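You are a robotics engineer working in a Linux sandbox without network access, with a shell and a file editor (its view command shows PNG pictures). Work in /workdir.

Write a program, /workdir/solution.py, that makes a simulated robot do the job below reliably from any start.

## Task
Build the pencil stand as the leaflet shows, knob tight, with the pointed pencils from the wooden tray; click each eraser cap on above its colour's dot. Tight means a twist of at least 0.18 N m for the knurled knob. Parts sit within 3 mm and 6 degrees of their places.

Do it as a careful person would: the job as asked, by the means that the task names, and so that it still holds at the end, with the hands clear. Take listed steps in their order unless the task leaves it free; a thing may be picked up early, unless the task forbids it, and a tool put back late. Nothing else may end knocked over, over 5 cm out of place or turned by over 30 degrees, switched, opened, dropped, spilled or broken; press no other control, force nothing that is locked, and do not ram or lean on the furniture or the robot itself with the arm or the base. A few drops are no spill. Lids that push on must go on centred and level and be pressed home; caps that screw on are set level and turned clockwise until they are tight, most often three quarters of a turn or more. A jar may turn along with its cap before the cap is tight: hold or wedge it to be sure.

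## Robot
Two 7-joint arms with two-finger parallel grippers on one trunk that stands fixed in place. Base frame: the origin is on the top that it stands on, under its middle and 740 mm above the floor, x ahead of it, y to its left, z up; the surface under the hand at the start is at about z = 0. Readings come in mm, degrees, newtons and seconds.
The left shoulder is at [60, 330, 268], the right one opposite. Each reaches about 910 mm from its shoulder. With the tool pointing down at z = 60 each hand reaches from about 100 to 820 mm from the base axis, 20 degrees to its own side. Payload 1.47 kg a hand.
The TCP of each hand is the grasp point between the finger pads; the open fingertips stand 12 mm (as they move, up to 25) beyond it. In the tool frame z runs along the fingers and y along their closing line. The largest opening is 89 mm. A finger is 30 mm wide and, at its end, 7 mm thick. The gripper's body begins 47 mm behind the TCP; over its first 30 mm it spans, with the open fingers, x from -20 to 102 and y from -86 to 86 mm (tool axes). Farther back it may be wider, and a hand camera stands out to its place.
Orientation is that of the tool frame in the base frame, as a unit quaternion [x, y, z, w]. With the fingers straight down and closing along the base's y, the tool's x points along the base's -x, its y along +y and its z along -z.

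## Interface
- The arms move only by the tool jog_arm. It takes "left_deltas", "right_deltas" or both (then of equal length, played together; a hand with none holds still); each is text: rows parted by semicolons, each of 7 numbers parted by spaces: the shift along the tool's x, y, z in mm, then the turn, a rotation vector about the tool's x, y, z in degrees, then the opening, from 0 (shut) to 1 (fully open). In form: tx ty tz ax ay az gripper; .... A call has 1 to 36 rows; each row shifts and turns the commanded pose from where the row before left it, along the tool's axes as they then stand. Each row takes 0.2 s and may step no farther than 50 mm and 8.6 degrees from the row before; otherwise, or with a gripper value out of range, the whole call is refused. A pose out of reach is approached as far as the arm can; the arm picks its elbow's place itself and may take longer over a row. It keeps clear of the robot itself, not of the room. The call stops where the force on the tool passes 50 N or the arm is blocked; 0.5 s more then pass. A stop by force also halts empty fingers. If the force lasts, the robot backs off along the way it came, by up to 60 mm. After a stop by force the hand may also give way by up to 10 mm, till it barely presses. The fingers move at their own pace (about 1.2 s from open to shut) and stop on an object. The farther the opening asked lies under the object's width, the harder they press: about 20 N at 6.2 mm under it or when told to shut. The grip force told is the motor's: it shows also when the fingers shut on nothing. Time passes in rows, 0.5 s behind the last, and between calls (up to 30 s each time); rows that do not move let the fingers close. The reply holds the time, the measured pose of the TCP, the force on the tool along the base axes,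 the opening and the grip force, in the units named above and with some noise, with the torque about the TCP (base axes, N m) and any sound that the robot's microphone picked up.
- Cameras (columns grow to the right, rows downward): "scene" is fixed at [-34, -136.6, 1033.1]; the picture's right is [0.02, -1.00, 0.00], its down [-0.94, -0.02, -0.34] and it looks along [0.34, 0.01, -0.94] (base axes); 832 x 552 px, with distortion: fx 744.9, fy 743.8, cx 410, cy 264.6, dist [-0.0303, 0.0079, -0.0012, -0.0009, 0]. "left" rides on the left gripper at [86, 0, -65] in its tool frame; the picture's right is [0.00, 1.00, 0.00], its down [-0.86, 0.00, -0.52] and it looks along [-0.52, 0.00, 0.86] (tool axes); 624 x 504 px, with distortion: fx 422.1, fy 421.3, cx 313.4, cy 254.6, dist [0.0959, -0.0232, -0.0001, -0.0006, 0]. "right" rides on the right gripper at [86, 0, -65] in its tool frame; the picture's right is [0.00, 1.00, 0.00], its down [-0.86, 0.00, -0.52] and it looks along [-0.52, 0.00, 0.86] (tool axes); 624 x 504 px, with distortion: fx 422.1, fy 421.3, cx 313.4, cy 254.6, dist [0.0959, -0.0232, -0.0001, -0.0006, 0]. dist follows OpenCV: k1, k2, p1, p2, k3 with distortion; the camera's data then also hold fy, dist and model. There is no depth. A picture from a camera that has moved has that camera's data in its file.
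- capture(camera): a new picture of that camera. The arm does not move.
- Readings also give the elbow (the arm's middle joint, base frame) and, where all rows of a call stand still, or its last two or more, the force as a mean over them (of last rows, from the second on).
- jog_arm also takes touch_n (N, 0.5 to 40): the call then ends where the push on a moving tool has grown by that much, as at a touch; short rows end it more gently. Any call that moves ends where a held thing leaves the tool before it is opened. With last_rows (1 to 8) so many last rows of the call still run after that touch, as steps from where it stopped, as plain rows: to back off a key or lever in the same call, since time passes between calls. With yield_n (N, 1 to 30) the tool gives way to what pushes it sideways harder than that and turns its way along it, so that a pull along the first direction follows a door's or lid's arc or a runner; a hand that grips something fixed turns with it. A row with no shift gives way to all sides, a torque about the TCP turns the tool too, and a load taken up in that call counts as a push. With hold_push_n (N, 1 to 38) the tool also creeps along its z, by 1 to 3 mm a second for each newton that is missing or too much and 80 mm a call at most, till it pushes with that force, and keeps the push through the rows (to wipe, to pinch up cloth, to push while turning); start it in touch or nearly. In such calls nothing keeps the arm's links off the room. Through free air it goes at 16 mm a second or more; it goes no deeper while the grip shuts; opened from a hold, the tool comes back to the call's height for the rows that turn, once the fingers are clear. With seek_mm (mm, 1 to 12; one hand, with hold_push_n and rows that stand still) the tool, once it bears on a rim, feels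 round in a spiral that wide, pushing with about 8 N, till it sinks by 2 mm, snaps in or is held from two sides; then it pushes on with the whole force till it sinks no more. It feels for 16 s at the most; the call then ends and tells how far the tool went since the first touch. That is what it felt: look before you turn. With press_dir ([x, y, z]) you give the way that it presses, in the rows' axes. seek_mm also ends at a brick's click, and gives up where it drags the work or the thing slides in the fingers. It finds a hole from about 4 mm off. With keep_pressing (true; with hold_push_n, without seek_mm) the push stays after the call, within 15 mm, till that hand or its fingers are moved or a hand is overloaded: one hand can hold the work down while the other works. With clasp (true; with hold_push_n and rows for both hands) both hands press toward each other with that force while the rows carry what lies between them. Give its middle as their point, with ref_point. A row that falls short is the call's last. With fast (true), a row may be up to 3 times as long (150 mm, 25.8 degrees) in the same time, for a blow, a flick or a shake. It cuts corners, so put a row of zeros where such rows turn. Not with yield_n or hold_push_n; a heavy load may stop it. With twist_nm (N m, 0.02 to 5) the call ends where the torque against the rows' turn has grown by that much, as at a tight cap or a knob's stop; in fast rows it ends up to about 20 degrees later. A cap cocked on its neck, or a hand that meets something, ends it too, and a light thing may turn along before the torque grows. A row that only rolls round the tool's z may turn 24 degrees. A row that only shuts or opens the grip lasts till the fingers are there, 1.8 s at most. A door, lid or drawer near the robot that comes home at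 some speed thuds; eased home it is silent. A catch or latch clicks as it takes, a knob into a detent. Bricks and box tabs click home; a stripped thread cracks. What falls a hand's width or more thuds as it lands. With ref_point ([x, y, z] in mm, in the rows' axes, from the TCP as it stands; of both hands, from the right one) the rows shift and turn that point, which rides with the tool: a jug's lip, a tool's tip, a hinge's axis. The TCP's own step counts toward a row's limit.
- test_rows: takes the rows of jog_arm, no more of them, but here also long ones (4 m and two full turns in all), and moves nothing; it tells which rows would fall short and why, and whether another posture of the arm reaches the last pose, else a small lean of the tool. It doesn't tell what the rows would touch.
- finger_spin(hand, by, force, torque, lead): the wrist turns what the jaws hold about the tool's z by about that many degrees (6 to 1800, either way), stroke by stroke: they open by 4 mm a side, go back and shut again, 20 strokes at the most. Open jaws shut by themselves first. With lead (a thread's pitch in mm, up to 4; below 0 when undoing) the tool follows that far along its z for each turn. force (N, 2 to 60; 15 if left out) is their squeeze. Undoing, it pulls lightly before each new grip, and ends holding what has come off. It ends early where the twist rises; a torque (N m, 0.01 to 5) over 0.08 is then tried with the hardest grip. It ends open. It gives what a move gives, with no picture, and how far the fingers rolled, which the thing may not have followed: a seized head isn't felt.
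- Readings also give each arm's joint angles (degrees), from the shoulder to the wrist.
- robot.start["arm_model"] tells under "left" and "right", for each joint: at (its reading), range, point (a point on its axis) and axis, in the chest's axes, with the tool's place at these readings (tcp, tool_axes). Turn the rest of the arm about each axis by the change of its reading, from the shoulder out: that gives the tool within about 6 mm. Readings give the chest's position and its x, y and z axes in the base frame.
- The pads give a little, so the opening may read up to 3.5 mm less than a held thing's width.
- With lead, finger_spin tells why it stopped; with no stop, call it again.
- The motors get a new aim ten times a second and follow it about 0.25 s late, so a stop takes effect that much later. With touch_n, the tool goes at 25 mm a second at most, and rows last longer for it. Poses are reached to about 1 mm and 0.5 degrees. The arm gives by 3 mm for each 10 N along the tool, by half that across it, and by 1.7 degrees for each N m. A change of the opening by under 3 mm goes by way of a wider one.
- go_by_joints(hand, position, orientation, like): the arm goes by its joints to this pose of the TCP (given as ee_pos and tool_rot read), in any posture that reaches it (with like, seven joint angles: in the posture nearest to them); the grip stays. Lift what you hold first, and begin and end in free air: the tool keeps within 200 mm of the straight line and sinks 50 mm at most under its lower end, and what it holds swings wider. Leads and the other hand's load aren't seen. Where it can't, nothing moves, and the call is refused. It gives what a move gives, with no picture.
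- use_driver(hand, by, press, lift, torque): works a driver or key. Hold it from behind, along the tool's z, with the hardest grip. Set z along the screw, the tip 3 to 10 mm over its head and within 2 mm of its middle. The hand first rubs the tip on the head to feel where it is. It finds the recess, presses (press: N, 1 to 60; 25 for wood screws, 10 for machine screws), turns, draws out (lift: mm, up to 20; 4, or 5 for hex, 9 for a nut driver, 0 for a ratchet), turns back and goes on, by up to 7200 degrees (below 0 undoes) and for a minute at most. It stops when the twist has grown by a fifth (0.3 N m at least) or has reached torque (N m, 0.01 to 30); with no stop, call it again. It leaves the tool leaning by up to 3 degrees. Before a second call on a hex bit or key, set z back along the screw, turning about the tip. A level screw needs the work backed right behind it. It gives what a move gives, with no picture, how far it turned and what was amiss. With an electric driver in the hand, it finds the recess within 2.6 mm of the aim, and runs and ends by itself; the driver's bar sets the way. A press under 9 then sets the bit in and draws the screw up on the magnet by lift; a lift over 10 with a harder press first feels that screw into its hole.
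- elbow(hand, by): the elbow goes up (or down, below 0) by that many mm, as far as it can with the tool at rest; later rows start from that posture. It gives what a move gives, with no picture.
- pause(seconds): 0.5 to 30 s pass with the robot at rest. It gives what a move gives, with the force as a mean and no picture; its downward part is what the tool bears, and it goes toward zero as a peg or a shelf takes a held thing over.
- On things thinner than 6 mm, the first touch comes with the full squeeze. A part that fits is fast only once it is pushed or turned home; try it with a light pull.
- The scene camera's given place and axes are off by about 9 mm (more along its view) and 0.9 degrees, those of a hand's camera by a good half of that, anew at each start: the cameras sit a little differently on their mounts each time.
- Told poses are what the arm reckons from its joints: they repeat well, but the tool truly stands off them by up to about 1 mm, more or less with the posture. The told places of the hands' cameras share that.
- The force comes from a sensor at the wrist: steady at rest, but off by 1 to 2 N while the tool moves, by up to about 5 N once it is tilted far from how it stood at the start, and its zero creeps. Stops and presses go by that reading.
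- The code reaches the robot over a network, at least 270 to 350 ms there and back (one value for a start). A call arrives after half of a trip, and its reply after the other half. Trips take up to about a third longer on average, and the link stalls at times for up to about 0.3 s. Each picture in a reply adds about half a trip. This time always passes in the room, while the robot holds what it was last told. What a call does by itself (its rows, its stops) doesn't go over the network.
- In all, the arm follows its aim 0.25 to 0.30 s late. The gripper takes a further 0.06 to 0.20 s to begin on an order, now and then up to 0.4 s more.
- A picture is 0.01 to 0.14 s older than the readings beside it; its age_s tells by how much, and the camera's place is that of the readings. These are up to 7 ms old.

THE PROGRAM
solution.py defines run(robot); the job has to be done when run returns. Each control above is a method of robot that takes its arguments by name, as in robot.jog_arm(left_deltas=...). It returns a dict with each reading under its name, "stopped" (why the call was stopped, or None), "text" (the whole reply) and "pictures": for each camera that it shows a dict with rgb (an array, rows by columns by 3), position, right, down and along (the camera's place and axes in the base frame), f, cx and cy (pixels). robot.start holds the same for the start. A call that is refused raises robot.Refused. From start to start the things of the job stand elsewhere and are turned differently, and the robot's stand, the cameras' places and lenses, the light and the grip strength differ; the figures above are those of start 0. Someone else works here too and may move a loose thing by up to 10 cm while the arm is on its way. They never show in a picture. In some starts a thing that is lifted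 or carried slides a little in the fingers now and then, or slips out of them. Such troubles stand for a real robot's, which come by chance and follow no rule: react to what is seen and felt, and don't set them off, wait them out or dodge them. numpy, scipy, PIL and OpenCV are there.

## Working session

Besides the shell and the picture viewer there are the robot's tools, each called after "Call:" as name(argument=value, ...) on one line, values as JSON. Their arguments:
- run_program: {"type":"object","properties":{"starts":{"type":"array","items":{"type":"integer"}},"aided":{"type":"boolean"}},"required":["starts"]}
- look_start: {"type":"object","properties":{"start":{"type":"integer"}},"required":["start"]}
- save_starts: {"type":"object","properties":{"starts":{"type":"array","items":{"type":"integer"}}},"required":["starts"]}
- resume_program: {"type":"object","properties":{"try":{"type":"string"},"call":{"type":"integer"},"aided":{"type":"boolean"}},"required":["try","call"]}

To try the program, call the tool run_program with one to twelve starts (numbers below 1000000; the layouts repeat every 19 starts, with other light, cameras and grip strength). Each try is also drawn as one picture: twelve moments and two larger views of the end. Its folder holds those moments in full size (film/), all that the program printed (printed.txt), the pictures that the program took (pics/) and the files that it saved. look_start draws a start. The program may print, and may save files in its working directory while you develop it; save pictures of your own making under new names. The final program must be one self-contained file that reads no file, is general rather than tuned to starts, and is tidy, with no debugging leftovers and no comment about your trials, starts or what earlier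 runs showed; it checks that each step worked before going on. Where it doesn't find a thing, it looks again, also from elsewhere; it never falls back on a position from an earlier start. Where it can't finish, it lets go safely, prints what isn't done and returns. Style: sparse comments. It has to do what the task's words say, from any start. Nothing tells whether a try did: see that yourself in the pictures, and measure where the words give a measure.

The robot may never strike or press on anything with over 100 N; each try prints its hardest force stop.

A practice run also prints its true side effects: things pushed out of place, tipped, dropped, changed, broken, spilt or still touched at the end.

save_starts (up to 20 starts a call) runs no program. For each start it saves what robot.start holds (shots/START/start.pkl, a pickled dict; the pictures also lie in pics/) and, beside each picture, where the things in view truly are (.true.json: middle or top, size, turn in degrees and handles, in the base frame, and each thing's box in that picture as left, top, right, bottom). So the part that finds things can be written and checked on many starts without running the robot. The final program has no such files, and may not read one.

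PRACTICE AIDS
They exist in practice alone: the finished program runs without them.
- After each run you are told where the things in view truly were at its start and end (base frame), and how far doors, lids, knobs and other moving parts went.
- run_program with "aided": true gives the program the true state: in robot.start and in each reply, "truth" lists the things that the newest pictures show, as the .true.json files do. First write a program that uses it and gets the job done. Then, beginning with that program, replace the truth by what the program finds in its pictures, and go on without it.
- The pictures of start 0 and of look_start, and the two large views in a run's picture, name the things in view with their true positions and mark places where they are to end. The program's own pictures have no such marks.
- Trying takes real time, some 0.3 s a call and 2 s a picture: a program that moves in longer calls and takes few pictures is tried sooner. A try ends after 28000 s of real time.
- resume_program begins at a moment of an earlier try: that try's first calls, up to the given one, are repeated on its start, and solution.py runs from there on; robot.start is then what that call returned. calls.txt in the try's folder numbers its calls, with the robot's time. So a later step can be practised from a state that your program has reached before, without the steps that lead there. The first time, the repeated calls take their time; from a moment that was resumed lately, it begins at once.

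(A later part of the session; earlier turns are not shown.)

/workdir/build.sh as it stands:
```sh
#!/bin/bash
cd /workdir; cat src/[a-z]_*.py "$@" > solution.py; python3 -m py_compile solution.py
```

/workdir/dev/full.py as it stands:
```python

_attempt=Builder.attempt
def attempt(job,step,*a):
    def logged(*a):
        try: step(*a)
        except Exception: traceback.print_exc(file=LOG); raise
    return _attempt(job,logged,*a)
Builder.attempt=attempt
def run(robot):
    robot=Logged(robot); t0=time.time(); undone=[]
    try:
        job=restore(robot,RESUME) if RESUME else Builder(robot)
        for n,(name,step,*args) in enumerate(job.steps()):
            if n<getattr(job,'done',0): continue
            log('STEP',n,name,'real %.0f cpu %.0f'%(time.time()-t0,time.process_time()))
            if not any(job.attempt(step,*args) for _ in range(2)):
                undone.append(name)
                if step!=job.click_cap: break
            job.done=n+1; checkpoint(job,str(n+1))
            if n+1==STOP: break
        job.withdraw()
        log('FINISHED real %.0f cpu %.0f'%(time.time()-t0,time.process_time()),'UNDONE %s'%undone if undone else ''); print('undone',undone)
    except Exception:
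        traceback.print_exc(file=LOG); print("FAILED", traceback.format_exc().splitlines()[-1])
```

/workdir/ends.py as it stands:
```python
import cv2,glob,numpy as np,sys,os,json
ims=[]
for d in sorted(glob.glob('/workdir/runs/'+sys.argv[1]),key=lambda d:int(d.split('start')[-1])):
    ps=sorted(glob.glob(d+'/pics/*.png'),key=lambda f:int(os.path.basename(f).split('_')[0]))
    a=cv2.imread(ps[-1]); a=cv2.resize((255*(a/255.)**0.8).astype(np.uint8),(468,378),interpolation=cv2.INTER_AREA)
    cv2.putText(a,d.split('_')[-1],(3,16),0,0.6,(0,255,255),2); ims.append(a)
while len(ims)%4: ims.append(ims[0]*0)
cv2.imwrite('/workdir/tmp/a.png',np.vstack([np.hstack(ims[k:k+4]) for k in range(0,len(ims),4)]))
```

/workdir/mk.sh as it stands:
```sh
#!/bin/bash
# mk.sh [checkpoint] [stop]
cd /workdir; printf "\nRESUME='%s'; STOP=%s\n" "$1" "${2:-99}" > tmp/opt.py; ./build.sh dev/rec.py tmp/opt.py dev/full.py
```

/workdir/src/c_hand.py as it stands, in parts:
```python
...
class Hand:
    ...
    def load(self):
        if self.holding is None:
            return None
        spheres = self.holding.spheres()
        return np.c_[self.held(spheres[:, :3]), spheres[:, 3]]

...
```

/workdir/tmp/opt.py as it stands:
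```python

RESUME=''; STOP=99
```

Call:
run_program(starts=[101,105,106,110,111,112,113,116,121,123,128,134])

```text
start 101: the program ran to its end; ended at 1312 s after 634 calls; force stops 0; side effects: none; picture: runs/028_start101/film.png
truly, at the start (base frame, mm): socket disc middle [223.0, 276.0, 14.0], turned -159.0 degrees; brass spacer middle [484.0, 111.0, 13.0], turned -161.0 degrees; guide disc middle [186.0, 439.0, 13.0], turned 113.0 degrees; top collar middle [351.0, 259.0, 10.0], turned 145.0 degrees; pointed pencil middle [331.0, -44.0, 35.0], turned 174.0 degrees; pointed pencil middle [330.0, -76.0, 35.0], turned -6.0 degrees; pointed pencil middle [323.0, -140.0, 35.0], turned 174.0 degrees; pointed pencil middle [319.0, -171.0, 35.0], turned 174.0 degrees; pointed pencil middle [314.0, -235.0, 34.0], turned -6.0 degrees; pointed pencil middle [307.0, -267.0, 35.0], turned 174.0 degrees; knurled knob middle [396.0, 317.0, 13.0], turned -105.0 degrees; small sign middle [463.0, 494.0, 20.0], turned -28.0 degrees; eraser cap middle [564.0, 329.0, 13.0], turned -105.0 degrees; eraser cap middle [412.0, 426.0, 13.0], turned 162.0 degrees; eraser cap middle [606.0, 331.0, 13.0], turned 29.0 degrees; eraser cap middle [429.0, 25.0, 13.0], turned -73.0 degrees
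truly, at the end (base frame, mm): socket disc middle [320.0, 105.0, 28.0], turned -90.0 degrees; brass spacer middle [320.0, 105.0, 55.0], turned -146.0 degrees; guide disc middle [320.0, 105.0, 81.0], turned 30.0 degrees; top collar middle [320.0, 104.0, 104.0], turned 145.0 degrees; pointed pencil middle [319.0, 60.0, 113.0], turned -75.0 degrees; pointed pencil middle [359.0, 81.0, 113.0], turned 165.0 degrees; pointed pencil middle [281.0, 128.0, 113.0], turned 104.0 degrees; pointed pencil middle [320.0, 148.0, 113.0], turned 16.0 degrees; pointed pencil middle [359.0, 125.0, 113.0], turned 170.0 degrees; pointed pencil middle [283.0, 83.0, 113.0], turned 30.0 degrees; knurled knob middle [320.0, 105.0, 126.0], turned -169.0 degrees; small sign middle [320.0, 105.0, 150.0], turned -90.0 degrees; eraser cap middle [318.0, 58.0, 210.0], turned -71.0 degrees; eraser cap middle [360.0, 78.0, 210.0], turned 89.0 degrees; eraser cap middle [361.0, 123.0, 210.0], turned -90.0 degrees; eraser cap middle [319.0, 146.0, 210.0], turned -90.0 degrees
The pencil stand is built.

start 105: the program ran to its end; ended at 1420 s after 702 calls; force stops 0; side effects: none; picture: runs/028_start105/film.png
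truly, at the start (base frame, mm): socket disc middle [290.0, 61.0, 14.0], turned -89.0 degrees; brass spacer middle [482.0, -96.0, 13.0], turned 153.0 degrees; top collar middle [564.0, 222.0, 10.0], turned 84.0 degrees; pointed pencil middle [266.0, -294.0, 35.0], turned -161.0 degrees; pointed pencil middle [279.0, -324.0, 35.0], turned 19.0 degrees; pointed pencil middle [299.0, -384.0, 35.0], turned -161.0 degrees; pointed pencil middle [308.0, -415.0, 35.0], turned -161.0 degrees; pointed pencil middle [331.0, -475.0, 34.0], turned 19.0 degrees; pointed pencil middle [338.0, -506.0, 35.0], turned -161.0 degrees; knurled knob middle [355.0, 170.0, 13.0], turned 102.0 degrees; small sign middle [560.0, 328.0, 20.0], turned 102.0 degrees; eraser cap middle [429.0, -158.0, 13.0], turned 116.0 degrees; eraser cap middle [285.0, 156.0, 13.0], turned -168.0 degrees; eraser cap middle [546.0, 146.0, 13.0], turned -75.0 degrees; eraser cap middle [360.0, -221.0, 13.0], turned 170.0 degrees; eraser cap middle [386.0, 17.0, 13.0], turned -15.0 degrees
truly, at the end (base frame, mm): socket disc middle [320.0, -95.0, 28.0], turned -90.0 degrees; guide disc middle [320.0, -95.0, 81.0], turned -30.0 degrees; top collar middle [319.0, -95.0, 104.0], turned 39.0 degrees; pointed pencil middle [281.0, -72.0, 113.0], turned -61.0 degrees; pointed pencil middle [321.0, -140.0, 113.0], turned 120.0 degrees; pointed pencil middle [282.0, -116.0, 113.0], turned -30.0 degrees; pointed pencil middle [318.0, -52.0, 113.0], turned -74.0 degrees; pointed pencil middle [359.0, -118.0, 113.0], turned 150.0 degrees; pointed pencil middle [360.0, -73.0, 113.0], turned 165.0 degrees; knurled knob middle [320.0, -95.0, 126.0], turned 48.0 degrees; small sign middle [320.0, -95.0, 150.0], turned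 90.0 degrees; eraser cap middle [322.0, -141.0, 210.0], turned 91.0 degrees; eraser cap middle [360.0, -118.0, 210.0], turned 114.0 degrees; eraser cap middle [362.0, -73.0, 210.0], turned -87.0 degrees; eraser cap middle [317.0, -53.0, 210.0], turned 92.0 degrees; eraser cap middle [280.0, -71.0, 210.0], turned -91.0 degrees
The pencil stand is built.

start 106: the program ran to its end; ended at 1877 s after 950 calls; force stops 0; side effects: none; picture: runs/028_start106/film.png
truly, at the start (base frame, mm): socket disc middle [217.0, 369.0, 14.0], turned -9.0 degrees; brass spacer middle [466.0, 614.0, 13.0], turned 3.0 degrees; guide disc middle [62.0, 539.0, 13.0], turned -82.0 degrees; top collar middle [595.0, 447.0, 10.0], turned 132.0 degrees; pointed pencil middle [335.0, 46.0, 35.0], turned 170.0 degrees; pointed pencil middle [331.0, 14.0, 35.0], turned -10.0 degrees; pointed pencil middle [319.0, -49.0, 35.0], turned 170.0 degrees; pointed pencil middle [312.0, -80.0, 35.0], turned 170.0 degrees; pointed pencil middle [303.0, -143.0, 34.0], turned -10.0 degrees; pointed pencil middle [293.0, -174.0, 35.0], turned 170.0 degrees; knurled knob middle [551.0, 533.0, 13.0], turned 98.0 degrees; small sign middle [408.0, 172.0, 20.0], turned 170.0 degrees; eraser cap middle [490.0, 414.0, 13.0], turned 79.0 degrees; eraser cap middle [466.0, 547.0, 13.0], turned -173.0 degrees; eraser cap middle [307.0, 452.0, 13.0], turned 56.0 degrees; eraser cap middle [309.0, 501.0, 13.0], turned -34.0 degrees
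truly, at the end (base frame, mm): socket disc middle [270.0, 205.0, 28.0], turned -90.0 degrees; guide disc middle [270.0, 205.0, 81.0], turned 150.0 degrees; top collar middle [270.0, 205.0, 104.0], turned -2.0 degrees; pointed pencil middle [270.0, 251.0, 113.0], turned 150.0 degrees; pointed pencil middle [307.0, 228.0, 113.0], turned 149.0 degrees; pointed pencil middle [270.0, 162.0, 113.0], turned 26.0 degrees; pointed pencil middle [307.0, 184.0, 113.0], turned 150.0 degrees; pointed pencil middle [233.0, 226.0, 113.0], turned 104.0 degrees; pointed pencil middle [231.0, 185.0, 113.0], turned 119.0 degrees; knurled knob middle [270.0, 205.0, 126.0], turned 13.0 degrees; small sign middle [270.0, 205.0, 150.0], turned 90.0 degrees; eraser cap middle [269.0, 164.0, 210.0], turned -88.0 degrees; eraser cap middle [305.0, 185.0, 210.0], turned 92.0 degrees; eraser cap middle [305.0, 228.0, 210.0], turned 89.0 degrees; eraser cap middle [270.0, 253.0, 210.0], turned -86.0 degrees; eraser cap middle [234.0, 225.0, 210.0], turned -89.0 degrees
Trouble: the pencil doesn't go on.
The pencil stand is built.

start 110: the program ran to its end; ended at 1291 s after 624 calls; force stops 0; side effects: none; picture: runs/028_start110/film.png
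truly, at the start (base frame, mm): socket disc middle [285.0, 270.0, 14.0], turned -90.0 degrees; brass spacer middle [93.0, 171.0, 13.0], turned 45.0 degrees; guide disc middle [191.0, 441.0, 13.0], turned -30.0 degrees; top collar middle [468.0, 502.0, 10.0], turned 107.0 degrees; pointed pencil middle [355.0, -53.0, 35.0], turned 159.0 degrees; pointed pencil middle [345.0, -83.0, 35.0], turned -21.0 degrees; pointed pencil middle [322.0, -143.0, 35.0], turned 159.0 degrees; pointed pencil middle [309.0, -172.0, 35.0], turned 159.0 degrees; pointed pencil middle [288.0, -233.0, 34.0], turned -21.0 degrees; pointed pencil middle [273.0, -261.0, 35.0], turned 159.0 degrees; knurled knob middle [381.0, 440.0, 13.0], turned -80.0 degrees; small sign middle [642.0, 427.0, 20.0], turned 100.0 degrees; eraser cap middle [458.0, 136.0, 13.0], turned 28.0 degrees; eraser cap middle [485.0, 173.0, 13.0], turned -60.0 degrees; eraser cap middle [212.0, 157.0, 13.0], turned -164.0 degrees; eraser cap middle [433.0, 241.0, 13.0], turned -95.0 degrees
truly, at the end (base frame, mm): socket disc middle [320.0, 105.0, 28.0], turned -30.0 degrees; guide disc middle [320.0, 105.0, 81.0], turned -90.0 degrees; top collar middle [321.0, 105.0, 104.0], turned 31.0 degrees; pointed pencil middle [281.0, 128.0, 113.0], turned 134.0 degrees; pointed pencil middle [321.0, 61.0, 113.0], turned 119.0 degrees; pointed pencil middle [357.0, 82.0, 113.0], turned 164.0 degrees; pointed pencil middle [280.0, 83.0, 113.0], turned 29.0 degrees; pointed pencil middle [318.0, 150.0, 113.0], turned 14.0 degrees; pointed pencil middle [357.0, 127.0, 113.0], turned 164.0 degrees; knurled knob middle [320.0, 105.0, 126.0], turned -161.0 degrees; small sign middle [320.0, 105.0, 150.0], turned 90.0 degrees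; eraser cap middle [324.0, 62.0, 210.0], turned 91.0 degrees; eraser cap middle [357.0, 81.0, 210.0], turned -91.0 degrees; eraser cap middle [356.0, 128.0, 210.0], turned 90.0 degrees; eraser cap middle [316.0, 152.0, 210.0], turned -91.0 degrees; eraser cap middle [280.0, 129.0, 210.0], turned 88.0 degrees
The pencil stand is built.

start 111: the program ran to its end; ended at 1268 s after 599 calls; force stops 0; side effects: none; picture: runs/028_start111/film.png
truly, at the start (base frame, mm): socket disc middle [307.0, -42.0, 14.0], turned -90.0 degrees; brass spacer middle [414.0, -54.0, 13.0], turned 155.0 degrees; guide disc middle [178.0, 138.0, 13.0], turned -67.0 degrees; top collar middle [659.0, 58.0, 10.0], turned 155.0 degrees; pointed pencil middle [282.0, -362.0, 35.0], turned -171.0 degrees; pointed pencil middle [289.0, -394.0, 35.0], turned 9.0 degrees; pointed pencil middle [299.0, -457.0, 35.0], turned -171.0 degrees; pointed pencil middle [303.0, -489.0, 35.0], turned -171.0 degrees; pointed pencil middle [315.0, -551.0, 34.0], turned 9.0 degrees; pointed pencil middle [316.0, -584.0, 35.0], turned -171.0 degrees; knurled knob middle [461.0, 203.0, 13.0], turned -84.0 degrees; small sign middle [339.0, 128.0, 20.0], turned 71.0 degrees; eraser cap middle [551.0, 29.0, 13.0], turned 17.0 degrees; eraser cap middle [399.0, 79.0, 13.0], turned 35.0 degrees; eraser cap middle [513.0, -298.0, 13.0], turned 45.0 degrees; eraser cap middle [161.0, -179.0, 13.0], turned -145.0 degrees
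truly, at the end (base frame, mm): socket disc middle [320.0, -195.0, 28.0], turned -90.0 degrees; guide disc middle [320.0, -195.0, 81.0], turned -90.0 degrees; top collar middle [320.0, -196.0, 104.0], turned 50.0 degrees; pointed pencil middle [281.0, -218.0, 113.0], turned 90.0 degrees; pointed pencil middle [282.0, -172.0, 113.0], turned -61.0 degrees; pointed pencil middle [319.0, -239.0, 113.0], turned 120.0 degrees; pointed pencil middle [358.0, -216.0, 113.0], turned 120.0 degrees; pointed pencil middle [319.0, -150.0, 113.0], turned -76.0 degrees; pointed pencil middle [356.0, -174.0, 113.0], turned -149.0 degrees; knurled knob middle [320.0, -195.0, 126.0], turned -153.0 degrees; small sign middle [320.0, -195.0, 150.0], turned 90.0 degrees; eraser cap middle [318.0, -239.0, 210.0], turned -91.0 degrees; eraser cap middle [357.0, -215.0, 210.0], turned -91.0 degrees; eraser cap middle [353.0, -175.0, 210.0], turned 90.0 degrees; eraser cap middle [318.0, -149.0, 210.0], turned -89.0 degrees; eraser cap middle [283.0, -172.0, 210.0], turned -89.0 degrees
The pencil stand is built.

start 112: the program ran to its end; ended at 1325 s after 642 calls; force stops 0; side effects: none; picture: runs/028_start112/film.png
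truly, at the start (base frame, mm): socket disc middle [232.0, 107.0, 14.0], turned -90.0 degrees; brass spacer middle [364.0, 326.0, 13.0], turned 95.0 degrees; guide disc middle [101.0, 201.0, 13.0], turned -90.0 degrees; pointed pencil middle [344.0, -177.0, 35.0], turned 177.0 degrees; pointed pencil middle [344.0, -209.0, 35.0], turned -3.0 degrees; pointed pencil middle [340.0, -273.0, 35.0], turned 177.0 degrees; pointed pencil middle [338.0, -304.0, 35.0], turned 177.0 degrees; pointed pencil middle [337.0, -368.0, 34.0], turned -3.0 degrees; pointed pencil middle [331.0, -400.0, 35.0], turned 177.0 degrees; knurled knob middle [336.0, 166.0, 13.0], turned -7.0 degrees; small sign middle [535.0, 197.0, 20.0], turned 77.0 degrees; eraser cap middle [20.0, 181.0, 13.0], turned 131.0 degrees; eraser cap middle [365.0, 232.0, 13.0], turned -38.0 degrees; eraser cap middle [424.0, -20.0, 13.0], turned 153.0 degrees; eraser cap middle [444.0, -69.0, 13.0], turned 144.0 degrees; eraser cap middle [258.0, 266.0, 13.0], turned -152.0 degrees
truly, at the end (base frame, mm): socket disc middle [270.0, -45.0, 28.0], turned -90.0 degrees; guide disc middle [270.0, -45.0, 81.0], turned -90.0 degrees; top collar middle [270.0, -45.0, 104.0], turned 148.0 degrees; pointed pencil middle [308.0, -68.0, 113.0], turned 179.0 degrees; pointed pencil middle [271.0, 0.0, 113.0], turned -135.0 degrees; pointed pencil middle [308.0, -24.0, 113.0], turned -90.0 degrees; pointed pencil middle [233.0, -23.0, 113.0], turned 27.0 degrees; pointed pencil middle [269.0, -88.0, 113.0], turned 119.0 degrees; pointed pencil middle [232.0, -65.0, 113.0], turned 15.0 degrees; knurled knob middle [270.0, -45.0, 126.0], turned -64.0 degrees; small sign middle [270.0, -45.0, 150.0], turned 90.0 degrees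; eraser cap middle [268.0, -86.0, 210.0], turned -90.0 degrees; eraser cap middle [309.0, -68.0, 210.0], turned -90.0 degrees; eraser cap middle [308.0, -25.0, 210.0], turned -91.0 degrees; eraser cap middle [272.0, 1.0, 210.0], turned -89.0 degrees; eraser cap middle [235.0, -23.0, 210.0], turned 90.0 degrees
The pencil stand is built.

start 113: the program ran to its end; ended at 1330 s after 656 calls; force stops 0; side effects: none; picture: runs/028_start113/film.png
truly, at the start (base frame, mm): socket disc middle [290.0, 159.0, 14.0], turned -3.0 degrees; brass spacer middle [535.0, 395.0, 13.0], turned 163.0 degrees; guide disc middle [281.0, 317.0, 13.0], turned -90.0 degrees; top collar middle [406.0, 208.0, 10.0], turned 20.0 degrees; pointed pencil middle [354.0, -188.0, 35.0], turned 171.0 degrees; pointed pencil middle [351.0, -220.0, 35.0], turned -9.0 degrees; pointed pencil middle [340.0, -283.0, 35.0], turned 171.0 degrees; pointed pencil middle [334.0, -314.0, 35.0], turned 171.0 degrees; pointed pencil middle [326.0, -378.0, 34.0], turned -9.0 degrees; pointed pencil middle [317.0, -409.0, 35.0], turned 171.0 degrees; knurled knob middle [413.0, 144.0, 13.0], turned -99.0 degrees; small sign middle [375.0, 364.0, 20.0], turned -2.0 degrees; eraser cap middle [178.0, 289.0, 13.0], turned 116.0 degrees; eraser cap middle [444.0, 332.0, 13.0], turned -69.0 degrees; eraser cap middle [436.0, 17.0, 13.0], turned 171.0 degrees; eraser cap middle [561.0, 313.0, 13.0], turned 144.0 degrees
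truly, at the end (base frame, mm): socket disc middle [319.0, 5.0, 28.0], turned 31.0 degrees; guide disc middle [320.0, 5.0, 81.0], turned -89.0 degrees; top collar middle [320.0, 4.0, 104.0], turned 6.0 degrees; pointed pencil middle [322.0, -39.0, 113.0], turned 119.0 degrees; pointed pencil middle [359.0, -18.0, 113.0], turned 164.0 degrees; pointed pencil middle [282.0, 24.0, 113.0], turned 104.0 degrees; pointed pencil middle [317.0, 49.0, 113.0], turned -1.0 degrees; pointed pencil middle [358.0, 28.0, 113.0], turned 180.0 degrees; pointed pencil middle [282.0, -17.0, 113.0], turned 14.0 degrees; knurled knob middle [319.0, 5.0, 126.0], turned -130.0 degrees; small sign middle [319.0, 5.0, 150.0], turned -90.0 degrees; eraser cap middle [324.0, -38.0, 210.0], turned -169.0 degrees; eraser cap middle [359.0, -20.0, 210.0], turned -89.0 degrees; eraser cap middle [359.0, 29.0, 210.0], turned 91.0 degrees; eraser cap middle [316.0, 49.0, 210.0], turned 90.0 degrees; eraser cap middle [282.0, 23.0, 210.0], turned -92.0 degrees
The pencil stand is built.

start 116: the program ran to its end; ended at 1316 s after 670 calls; force stops 0; side effects: none; picture: runs/028_start116/film.png
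truly, at the start (base frame, mm): socket disc middle [285.0, 270.0, 14.0], turned -90.0 degrees; brass spacer middle [454.0, -17.0, 13.0], turned -111.0 degrees; guide disc middle [323.0, 418.0, 13.0], turned -166.0 degrees; top collar middle [594.0, 411.0, 10.0], turned -92.0 degrees; pointed pencil middle [267.0, -32.0, 35.0], turned 169.0 degrees; pointed pencil middle [263.0, -64.0, 35.0], turned -11.0 degrees; pointed pencil middle [250.0, -126.0, 35.0], turned 169.0 degrees; pointed pencil middle [242.0, -158.0, 35.0], turned 169.0 degrees; pointed pencil middle [232.0, -221.0, 34.0], turned -11.0 degrees; pointed pencil middle [222.0, -251.0, 35.0], turned 169.0 degrees; knurled knob middle [397.0, -21.0, 13.0], turned 92.0 degrees; eraser cap middle [422.0, 168.0, 13.0], turned 79.0 degrees; eraser cap middle [507.0, 397.0, 13.0], turned -58.0 degrees; eraser cap middle [481.0, 167.0, 13.0], turned -174.0 degrees; eraser cap middle [377.0, 279.0, 13.0], turned 106.0 degrees; eraser cap middle [436.0, 421.0, 23.0], turned 94.0 degrees
truly, at the end (base frame, mm): socket disc middle [320.0, 106.0, 28.0], turned -30.0 degrees; guide disc middle [320.0, 105.0, 81.0], turned 150.0 degrees; top collar middle [320.0, 105.0, 104.0], turned -152.0 degrees; pointed pencil middle [283.0, 85.0, 113.0], turned 76.0 degrees; pointed pencil middle [358.0, 129.0, 113.0], turned 150.0 degrees; pointed pencil middle [319.0, 151.0, 113.0], turned 75.0 degrees; pointed pencil middle [282.0, 129.0, 113.0], turned 105.0 degrees; pointed pencil middle [357.0, 84.0, 113.0], turned 104.0 degrees; pointed pencil middle [320.0, 63.0, 113.0], turned 91.0 degrees; knurled knob middle [320.0, 105.0, 126.0], turned 77.0 degrees; small sign middle [320.0, 105.0, 150.0], turned -90.0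 degrees; eraser cap middle [321.0, 65.0, 210.0], turned 92.0 degrees; eraser cap middle [356.0, 85.0, 210.0], turned -88.0 degrees; eraser cap middle [357.0, 130.0, 210.0], turned -92.0 degrees; eraser cap middle [318.0, 152.0, 210.0], turned 73.0 degrees; eraser cap middle [281.0, 132.0, 210.0], turned 90.0 degrees
The pencil stand is built.

start 121: the program ran to its end; ended at 1132 s after 577 calls; force stops 0; side effects: none; picture: runs/028_start121/film.png
truly, at the start (base frame, mm): socket disc middle [123.0, -194.0, 14.0], turned 87.0 degrees; brass spacer middle [408.0, -491.0, 13.0], turned -102.0 degrees; guide disc middle [286.0, 0.0, 13.0], turned 6.0 degrees; top collar middle [202.0, -344.0, 10.0], turned 104.0 degrees; pointed pencil middle [177.0, -449.0, 35.0], turned -166.0 degrees; pointed pencil middle [187.0, -480.0, 35.0], turned 14.0 degrees; pointed pencil middle [202.0, -542.0, 35.0], turned -166.0 degrees; pointed pencil middle [208.0, -573.0, 35.0], turned -166.0 degrees; pointed pencil middle [226.0, -635.0, 34.0], turned 14.0 degrees; pointed pencil middle [229.0, -667.0, 35.0], turned -166.0 degrees; knurled knob middle [396.0, 52.0, 13.0], turned 33.0 degrees; small sign middle [473.0, 146.0, 20.0], turned 148.0 degrees; eraser cap middle [504.0, -408.0, 13.0], turned -84.0 degrees; eraser cap middle [332.0, -186.0, 13.0], turned -162.0 degrees; eraser cap middle [261.0, -144.0, 13.0], turned 177.0 degrees; eraser cap middle [143.0, -25.0, 13.0], turned 94.0 degrees
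truly, at the end (base frame, mm): socket disc middle [320.0, -295.0, 28.0], turned 30.0 degrees; brass spacer middle [320.0, -295.0, 55.0], turned -57.0 degrees; guide disc middle [320.0, -295.0, 81.0], turned -30.0 degrees; top collar middle [321.0, -295.0, 104.0], turned 149.0 degrees; pointed pencil middle [357.0, -271.0, 113.0], turned 119.0 degrees; pointed pencil middle [358.0, -315.0, 113.0], turned 105.0 degrees; pointed pencil middle [320.0, -252.0, 113.0], turned -75.0 degrees; pointed pencil middle [321.0, -338.0, 113.0], turned 92.0 degrees; pointed pencil middle [280.0, -317.0, 113.0], turned -150.0 degrees; pointed pencil middle [282.0, -271.0, 113.0], turned 120.0 degrees; knurled knob middle [320.0, -295.0, 126.0], turned -24.0 degrees; small sign middle [320.0, -295.0, 150.0], turned -90.0 degrees; eraser cap middle [322.0, -336.0, 210.0], turned -87.0 degrees; eraser cap middle [357.0, -314.0, 210.0], turned 91.0 degrees; eraser cap middle [356.0, -270.0, 210.0], turned 89.0 degrees; eraser cap middle [321.0, -252.0, 210.0], turned 91.0 degrees
The pencil stand is built.

start 123: the program ran to its end; ended at 1343 s after 650 calls; force stops 0; side effects: none; picture: runs/028_start123/film.png
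truly, at the start (base frame, mm): socket disc middle [292.0, 362.0, 14.0], turned -93.0 degrees; brass spacer middle [450.0, 249.0, 13.0], turned 111.0 degrees; guide disc middle [79.0, 503.0, 13.0], turned 34.0 degrees; top collar middle [442.0, 170.0, 10.0], turned -15.0 degrees; pointed pencil middle [289.0, 28.0, 35.0], turned 169.0 degrees; pointed pencil middle [285.0, -4.0, 35.0], turned -11.0 degrees; pointed pencil middle [272.0, -67.0, 35.0], turned 169.0 degrees; pointed pencil middle [265.0, -98.0, 35.0], turned 169.0 degrees; pointed pencil middle [255.0, -161.0, 34.0], turned -11.0 degrees; pointed pencil middle [245.0, -192.0, 35.0], turned 169.0 degrees; knurled knob middle [313.0, 469.0, 13.0], turned 46.0 degrees; small sign middle [566.0, 449.0, 20.0], turned 154.0 degrees; eraser cap middle [361.0, 514.0, 13.0], turned 126.0 degrees; eraser cap middle [415.0, 404.0, 13.0], turned 168.0 degrees; eraser cap middle [560.0, 504.0, 13.0], turned 103.0 degrees; eraser cap middle [454.0, 600.0, 13.0], turned 10.0 degrees
truly, at the end (base frame, mm): socket disc middle [320.0, 205.0, 28.0], turned -90.0 degrees; guide disc middle [320.0, 205.0, 81.0], turned -90.0 degrees; top collar middle [320.0, 205.0, 104.0], turned -15.0 degrees; pointed pencil middle [321.0, 162.0, 113.0], turned 74.0 degrees; pointed pencil middle [282.0, 228.0, 113.0], turned 120.0 degrees; pointed pencil middle [357.0, 227.0, 113.0], turned 165.0 degrees; pointed pencil middle [357.0, 184.0, 113.0], turned 150.0 degrees; pointed pencil middle [319.0, 250.0, 113.0], turned 150.0 degrees; pointed pencil middle [282.0, 182.0, 113.0], turned 119.0 degrees; knurled knob middle [320.0, 205.0, 126.0], turned -34.0 degrees; small sign middle [320.0, 205.0, 150.0], turned 91.0 degrees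; eraser cap middle [322.0, 163.0, 210.0], turned 90.0 degrees; eraser cap middle [355.0, 184.0, 210.0], turned 90.0 degrees; eraser cap middle [355.0, 228.0, 210.0], turned 90.0 degrees; eraser cap middle [318.0, 251.0, 210.0], turned -88.0 degrees; eraser cap middle [281.0, 231.0, 210.0], turned 88.0 degrees
The pencil stand is built.

start 128: the program ran to its end; ended at 1164 s after 577 calls; force stops 0; side effects: none; picture: runs/028_start128/film.png
truly, at the start (base frame, mm): socket disc middle [330.0, 459.0, 14.0], turned -97.0 degrees; brass spacer middle [388.0, 575.0, 13.0], turned -91.0 degrees; guide disc middle [282.0, 607.0, 13.0], turned -87.0 degrees; top collar middle [444.0, 368.0, 10.0], turned 40.0 degrees; pointed pencil middle [202.0, 142.0, 35.0], turned -176.0 degrees; pointed pencil middle [206.0, 111.0, 35.0], turned 4.0 degrees; pointed pencil middle [210.0, 47.0, 35.0], turned -176.0 degrees; pointed pencil middle [211.0, 15.0, 35.0], turned -176.0 degrees; pointed pencil middle [217.0, -49.0, 34.0], turned 4.0 degrees; pointed pencil middle [215.0, -81.0, 35.0], turned -176.0 degrees; knurled knob middle [466.0, 742.0, 13.0], turned -110.0 degrees; small sign middle [588.0, 611.0, 20.0], turned 24.0 degrees; eraser cap middle [164.0, 503.0, 13.0], turned -49.0 degrees; eraser cap middle [428.0, 500.0, 13.0], turned -99.0 degrees; eraser cap middle [388.0, 631.0, 13.0], turned 19.0 degrees; eraser cap middle [534.0, 486.0, 13.0], turned -159.0 degrees
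truly, at the end (base frame, mm): socket disc middle [320.0, 305.0, 28.0], turned -90.0 degrees; guide disc middle [320.0, 305.0, 81.0], turned -150.0 degrees; top collar middle [321.0, 305.0, 104.0], turned 10.0 degrees; pointed pencil middle [282.0, 326.0, 113.0], turned 90.0 degrees; pointed pencil middle [360.0, 283.0, 113.0], turned 90.0 degrees; pointed pencil middle [359.0, 327.0, 113.0], turned 105.0 degrees; pointed pencil middle [319.0, 262.0, 113.0], turned 134.0 degrees; pointed pencil middle [318.0, 349.0, 113.0], turned -179.0 degrees; pointed pencil middle [284.0, 282.0, 113.0], turned 165.0 degrees; knurled knob middle [320.0, 305.0, 126.0], turned -174.0 degrees; small sign middle [320.0, 305.0, 150.0], turned -90.0 degrees; eraser cap middle [318.0, 263.0, 210.0], turned -90.0 degrees; eraser cap middle [362.0, 282.0, 210.0], turned -90.0 degrees; eraser cap middle [360.0, 327.0, 210.0], turned -88.0 degrees; eraser cap middle [316.0, 349.0, 210.0], turned 89.0 degrees; eraser cap middle [280.0, 324.0, 210.0], turned 90.0 degrees
The pencil stand is built.

start 134: the program ran to its end; ended at 1259 s after 612 calls; force stops 0; side effects: none; picture: runs/028_start134/film.png
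truly, at the start (base frame, mm): socket disc middle [199.0, -188.0, 14.0], turned -85.0 degrees; brass spacer middle [268.0, -38.0, 13.0], turned 79.0 degrees; guide disc middle [39.0, -147.0, 13.0], turned 23.0 degrees; top collar middle [429.0, -321.0, 10.0], turned 108.0 degrees; pointed pencil middle [288.0, -534.0, 35.0], turned 160.0 degrees; pointed pencil middle [280.0, -565.0, 35.0], turned -20.0 degrees; pointed pencil middle [258.0, -625.0, 35.0], turned 160.0 degrees; pointed pencil middle [246.0, -655.0, 35.0], turned 160.0 degrees; pointed pencil middle [227.0, -716.0, 34.0], turned -20.0 degrees; pointed pencil middle [212.0, -745.0, 35.0], turned 160.0 degrees; knurled knob middle [364.0, 62.0, 13.0], turned 65.0 degrees; small sign middle [320.0, -44.0, 20.0], turned 57.0 degrees; eraser cap middle [543.0, -145.0, 13.0], turned -70.0 degrees; eraser cap middle [552.0, -91.0, 13.0], turned 89.0 degrees; eraser cap middle [384.0, -242.0, 13.0], turned 93.0 degrees; eraser cap middle [483.0, 64.0, 13.0], turned 98.0 degrees
truly, at the end (base frame, mm): socket disc middle [270.0, -345.0, 28.0], turned -150.0 degrees; guide disc middle [270.0, -345.0, 81.0], turned -30.0 degrees; top collar middle [271.0, -345.0, 104.0], turned 108.0 degrees; pointed pencil middle [233.0, -365.0, 113.0], turned 75.0 degrees; pointed pencil middle [271.0, -300.0, 113.0], turned -76.0 degrees; pointed pencil middle [269.0, -390.0, 113.0], turned 73.0 degrees; pointed pencil middle [308.0, -324.0, 113.0], turned -151.0 degrees; pointed pencil middle [309.0, -368.0, 113.0], turned 165.0 degrees; pointed pencil middle [234.0, -324.0, 113.0], turned 149.0 degrees; knurled knob middle [270.0, -345.0, 126.0], turned -2.0 degrees; small sign middle [270.0, -345.0, 150.0],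 turned -90.0 degrees; eraser cap middle [268.0, -391.0, 210.0], turned 89.0 degrees; eraser cap middle [311.0, -368.0, 210.0], turned 90.0 degrees; eraser cap middle [309.0, -326.0, 210.0], turned 92.0 degrees; eraser cap middle [273.0, -298.0, 210.0], turned 90.0 degrees; eraser cap middle [236.0, -325.0, 210.0], turned 88.0 degrees
The pencil stand is built.
```

```bash
cd /workdir && md5sum solution.py final_v1.py && python3 ends.py '028*'; head -c 1500 runs/028_start106/calls.txt; echo; wc -l runs/028_start106/calls.txt; cat runs/028_start106/printed.txt | head; ls runs/028_start106 | head -20
```

```text
53f7cbcc84923b0ea63e503fe974e75c  solution.py
53f7cbcc84923b0ea63e503fe974e75c  final_v1.py
1 4.6 s go_by_joints
2 6.4 s go_by_joints
3 7.8 s pause
4 8.2 s capture
5 10.2 s go_by_joints
6 11.5 s pause
7 11.9 s capture
8 15.8 s go_by_joints
9 19.0 s go_by_joints
10 21.3 s go_by_joints
11 23.9 s go_by_joints
12 25.2 s pause
13 25.6 s capture
14 28.7 s go_by_joints
15 30.1 s pause
16 30.4 s capture
17 33.2 s go_by_joints
18 34.5 s pause
19 34.9 s capture
20 39.1 s go_by_joints
21 40.5 s pause
22 40.8 s capture
23 42.2 s go_by_joints
24 44.0 s go_by_joints
25 45.4 s pause
26 45.7 s capture
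27 49.4 s go_by_joints
28 50.7 s pause
29 51.1 s capture
30 53.8 s go_by_joints
31 55.2 s pause
32 55.5 s capture
33 57.6 s go_by_joints
34 58.9 s pause
35 59.3 s capture
36 62.2 s go_by_joints
37 65.3 s go_by_joints
38 68.0 s go_by_joints
39 69.7 s go_by_joints
40 71.8 s go_by_joints
41 74.1 s go_by_joints
42 75.5 s pause
43 75.9 s capture
44 79.2 s go_by_joints
45 80.5 s pause
46 80.9 s capture
47 83.9 s go_by_joints
48 85.3 s pause
49 85.6 s capture
50 88.5 s go_by_joints
51 89.8 s pause
52 90.2 s capture
53 92.8 s go_by_joints
54 94.2 s pause
55 94.5 s capture
56 100.6 s go_by_joints
57 102.0 s pause
58 102.3 s capture
59 135.2 s go_by_joints
60 137.9 s go_by_joints
61 140.1 s go_by_joints
62 143.2 s go_by_joints
63 144.6 s pause
64 144.9 s capture
65 147.2 s jog_arm
66 149.2 s go_by_joints
67 150.5 s pause
68 150.9 s capture
69 152.3 s jog_arm
70 155.4 s jog_arm
71 157.2 s jog_arm
72 158.7 s jog_arm
73 160.1 s pause
74 160.5 s capture
75 162.3 s go_by_joints
76 164.2 s go_by_join
950 runs/028_start106/calls.txt
Trouble: the pencil doesn't go on.
The pencil stand is built.
calls.txt
film
film.png
pics
printed.txt
solution.py
```

View /workdir/tmp/a.png

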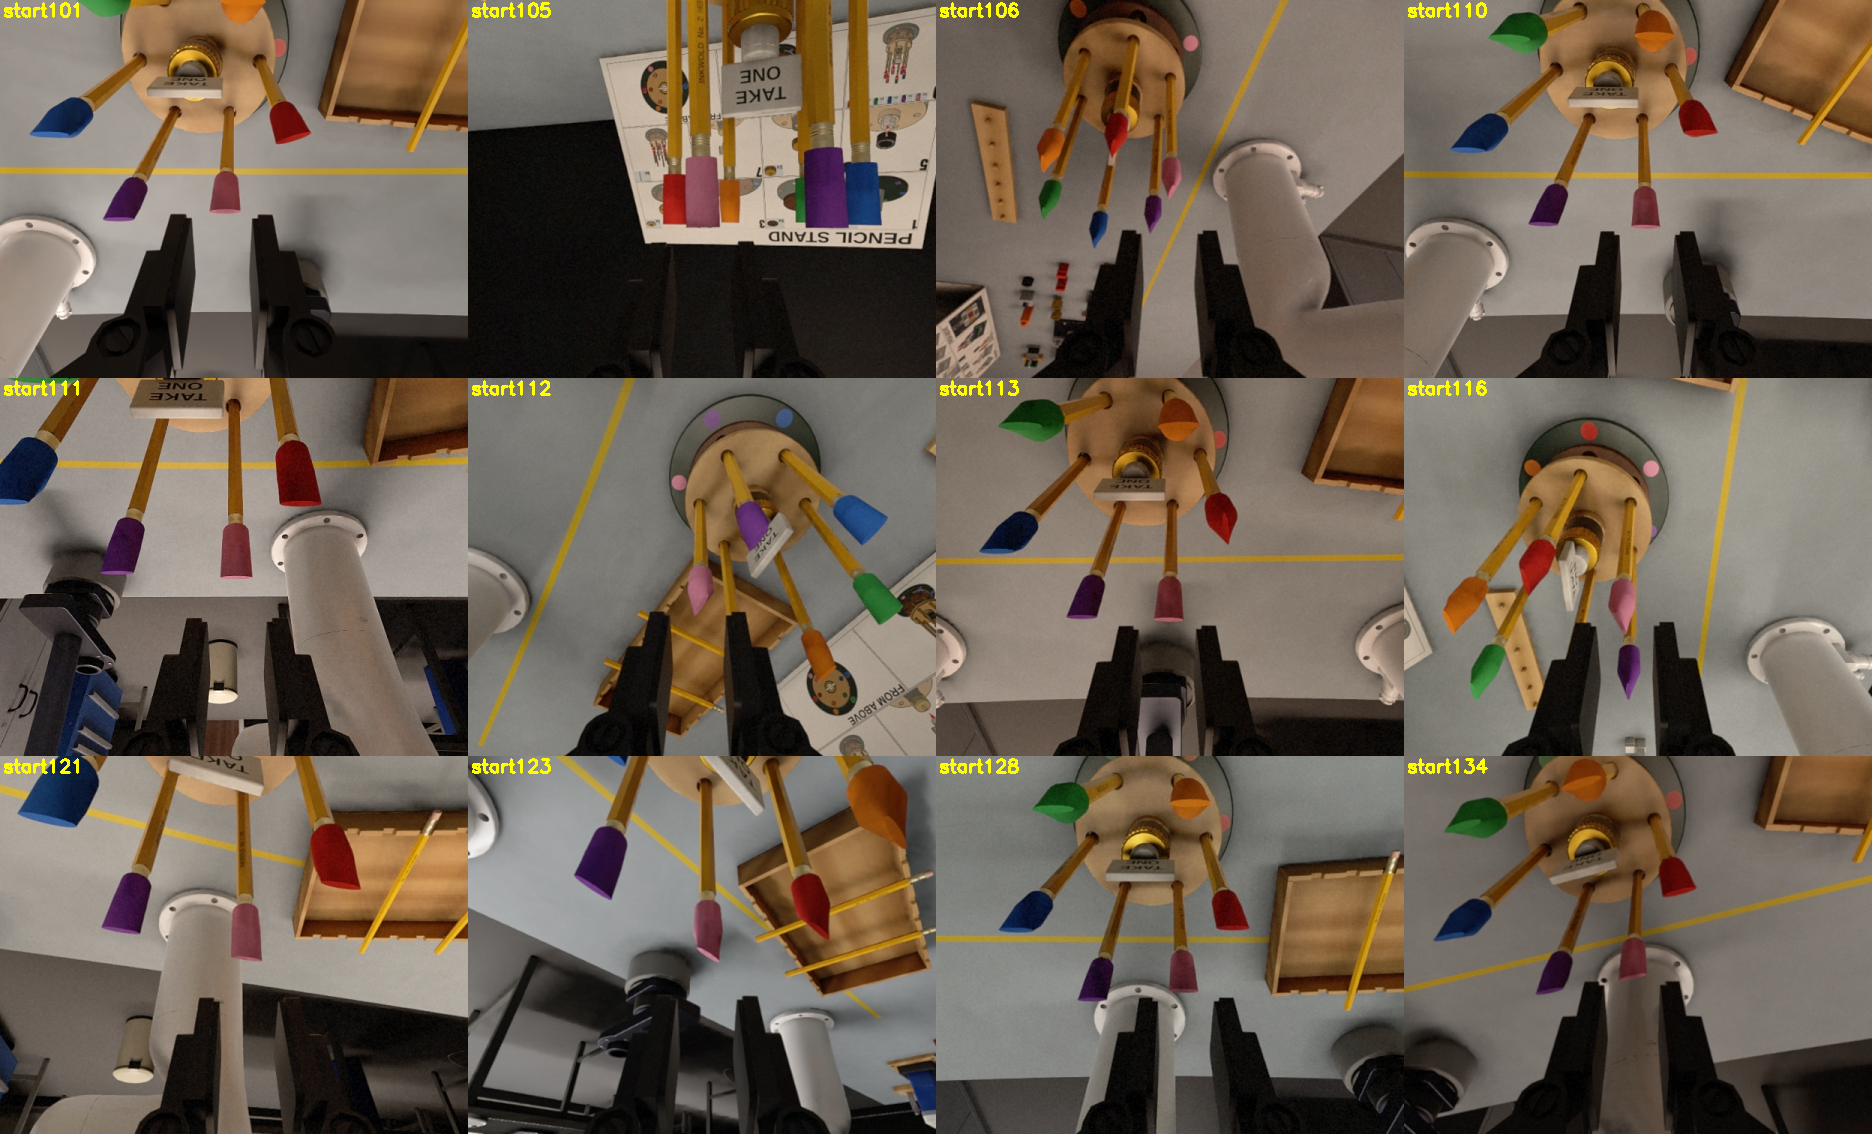

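```bash
cd /workdir && python3 - <<'E'
import glob,json,os,numpy as np
d='runs/028_start106'
calls=[l.split() for l in open(d+'/calls.txt')]
caps=[(int(c[0]),float(c[1])) for c in calls if c[3]=='capture']
fs=sorted(glob.glob(d+'/pics/*.json'),key=lambda f:int(os.path.basename(f).split('_')[0]))
fs=[f for f in fs if 'true' not in f]
print(len(caps),len(fs),[os.path.basename(f) for f in fs[:6]])
fs=fs[-len(caps):]
print('; '.join('%s c%d %ds %s'%(os.path.basename(f)[:5],c,t,np.round(json.load(open(f))['position']).astype(int).tolist()) for f,(c,t) in zip(fs,caps) if 520<t<1480))
E
grep -h "finger_spin" runs/027_start*/log.txt | grep -o "gap.*" | cut -c1-260 | grep twist | head -12
```

```text
165 168 ['000_left.json', '000_scene.json', '000_right.json', '005_right.json', '009_right.json', '017_left.json']
236_l c201 526s [494, 157, 164]; 243_l c207 536s [493, 158, 162]; 247_l c211 542s [271, 119, 271]; 255_l c219 554s [271, 119, 282]; 264_r c227 571s [377, 202, 306]; 267_r c230 575s [298, 101, 305]; 270_r c233 583s [336, -18, 286]; 274_r c237 591s [533, 7, 117]; 281_r c243 600s [533, 9, 117]; 285_r c247 608s [291, 236, 403]; 292_r c254 621s [291, 236, 350]; 297_r c258 629s [332, 75, 286]; 301_r c262 636s [530, -24, 117]; 307_r c268 644s [530, -24, 117]; 311_r c272 652s [329, 213, 403]; 322_r c282 675s [328, 214, 351]; 331_l c291 695s [285, -103, 287]; 336_l c295 703s [400, -64, 221]; 342_l c301 712s [400, -63, 221]; 345_l c304 718s [323, 137, 285]; 372_l c330 762s [287, -104, 288]; 376_l c334 770s [400, -66, 221]; 382_l c340 778s [399, -65, 220]; 387_l c344 786s [323, 137, 285]; 414_l c370 831s [287, -104, 287]; 418_l c374 838s [400, -65, 221]; 424_l c380 847s [399, -65, 221]; 428_l c384 855s [322, 136, 284]; 454_l c409 897s [286, -104, 287]; 458_l c413 904s [398, -65, 221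]; 465_l c419 913s [399, -65, 220]; 468_l c422 920s [322, 137, 286]; 494_l c447 962s [285, -104, 287]; 498_l c451 969s [398, -66, 221]; 504_l c457 978s [398, -65, 221]; 507_l c460 985s [322, 136, 285]; 533_l c485 1027s [285, -104, 288]; 537_l c489 1034s [398, -65, 221]; 543_l c495 1043s [399, -65, 222]; 546_l c498 1050s [322, 137, 286]; 578_l c529 1107s [286, -104, 287]; 582_l c533 1115s [399, -64, 221]; 589_l c539 1124s [399, -64, 221]; 592_l c542 1130s [322, 136, 285]; 605_l c555 1157s [285, -103, 287]; 609_l c559 1164s [398, -62, 221]; 615_l c565 1173s [398, -63, 224]; 618_l c568 1179s [322, 136, 285]; 626_l c575 1190s [323, 137, 253]; 629_l c578 1194s [349, 294, 342]; 632_l c581 1199s [197, 357, 341]; 636_l c585 1208s [288, 80, 423]; 639_l c588 1213s [336, -90, 287]; 643_l c592 1224s [312, -145, 175]; 649_l c598 1233s [311, -145, 173]; 654_l c603 1241s [254, 148, 211]; 677_l c625 1307s [253, 148, 158]; 683_l c631 1318s [281, -136, 286]; 688_l c635 1325s [393, -95, 221]; 694_l c641 1334s [393, -95, 221]; 697_l c644 1341s [419, 119, 284]; 707_l c654 1364s [420, 119, 231]; 711_l c658 1372s [278, -236, 288]; 715_l c662 1379s [286, -173, 158]; 721_l c668 1388s [287, -172, 156]; 727_l c673 1396s [265, 126, 196]; 737_l c683 1420s [264, 127, 142]; 741_l c687 1426s [362, 218, 342]; 745_l c691 1435s [320, -27, 445]; 748_l c694 1439s [242, 79, 453]; 751_l c697 1444s [366, -92, 445]; 754_l c700 1453s [222, -165, 445]; 757_l c703 1457s [188, -60, 453]; 760_l c706 1462s [157, 35, 453]; 764_l c709 1474s [361, 339, 453]; 767_l c712 1479s [295, 15, 452]
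gap 46.4 the twist at the wrist rose to the torque asked for | fingers rolled: 133.0 | strokes: 3
gap 47.3 the twist at the wrist rose to the torque asked for | fingers rolled: 183.0 | strokes: 4
gap 47.2 the twist at the wrist rose to the torque asked for | fingers rolled: 183.0 | strokes: 4
gap 46.4 the twist at the wrist rose to the torque asked for | fingers rolled: 132.0 | strokes: 3
gap 48.1 the twist at the wrist rose to the torque asked for | fingers rolled: 182.0 | strokes: 4
gap 46.1 the twist at the wrist rose to the torque asked for | fingers rolled: 211.0 | strokes: 4
gap 47.2 the twist at the wrist rose to the torque asked for | fingers rolled: 183.0 | strokes: 4
gap 46.5 the twist at the wrist rose to the torque asked for | fingers rolled: 182.0 | strokes: 4
gap 47.2 the twist at the wrist rose to the torque asked for | fingers rolled: 133.0 | strokes: 3
gap 46.4 the twist at the wrist rose to the torque asked for | fingers rolled: 154.0 | strokes: 4
gap 46.2 the twist at the wrist rose to the torque asked for | fingers rolled: 132.0 | strokes: 3
gap 46.1 the twist at the wrist rose to the torque asked for | fingers rolled: 156.0 | strokes: 3
```

```bash
cd /workdir && ./mk.sh "" 14 && python3 - <<'E'
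import cv2,numpy as np,glob
ims=[]
for n in (336,342,345,387,618,626,629,632,654,677,737,741):
    f=glob.glob(f'runs/028_start106/pics/{n:03d}_*.png')[0]
    a=cv2.imread(f); a=cv2.resize((255*(a/255.)**0.8).astype(np.uint8),(468,378),interpolation=cv2.INTER_AREA)
    cv2.putText(a,str(n),(3,16),0,0.6,(0,255,255),2); ims.append(a)
cv2.imwrite('tmp/a.png',np.vstack([np.hstack(ims[k:k+4]) for k in range(0,len(ims),4)]))
E
```

```text
(no output)
```

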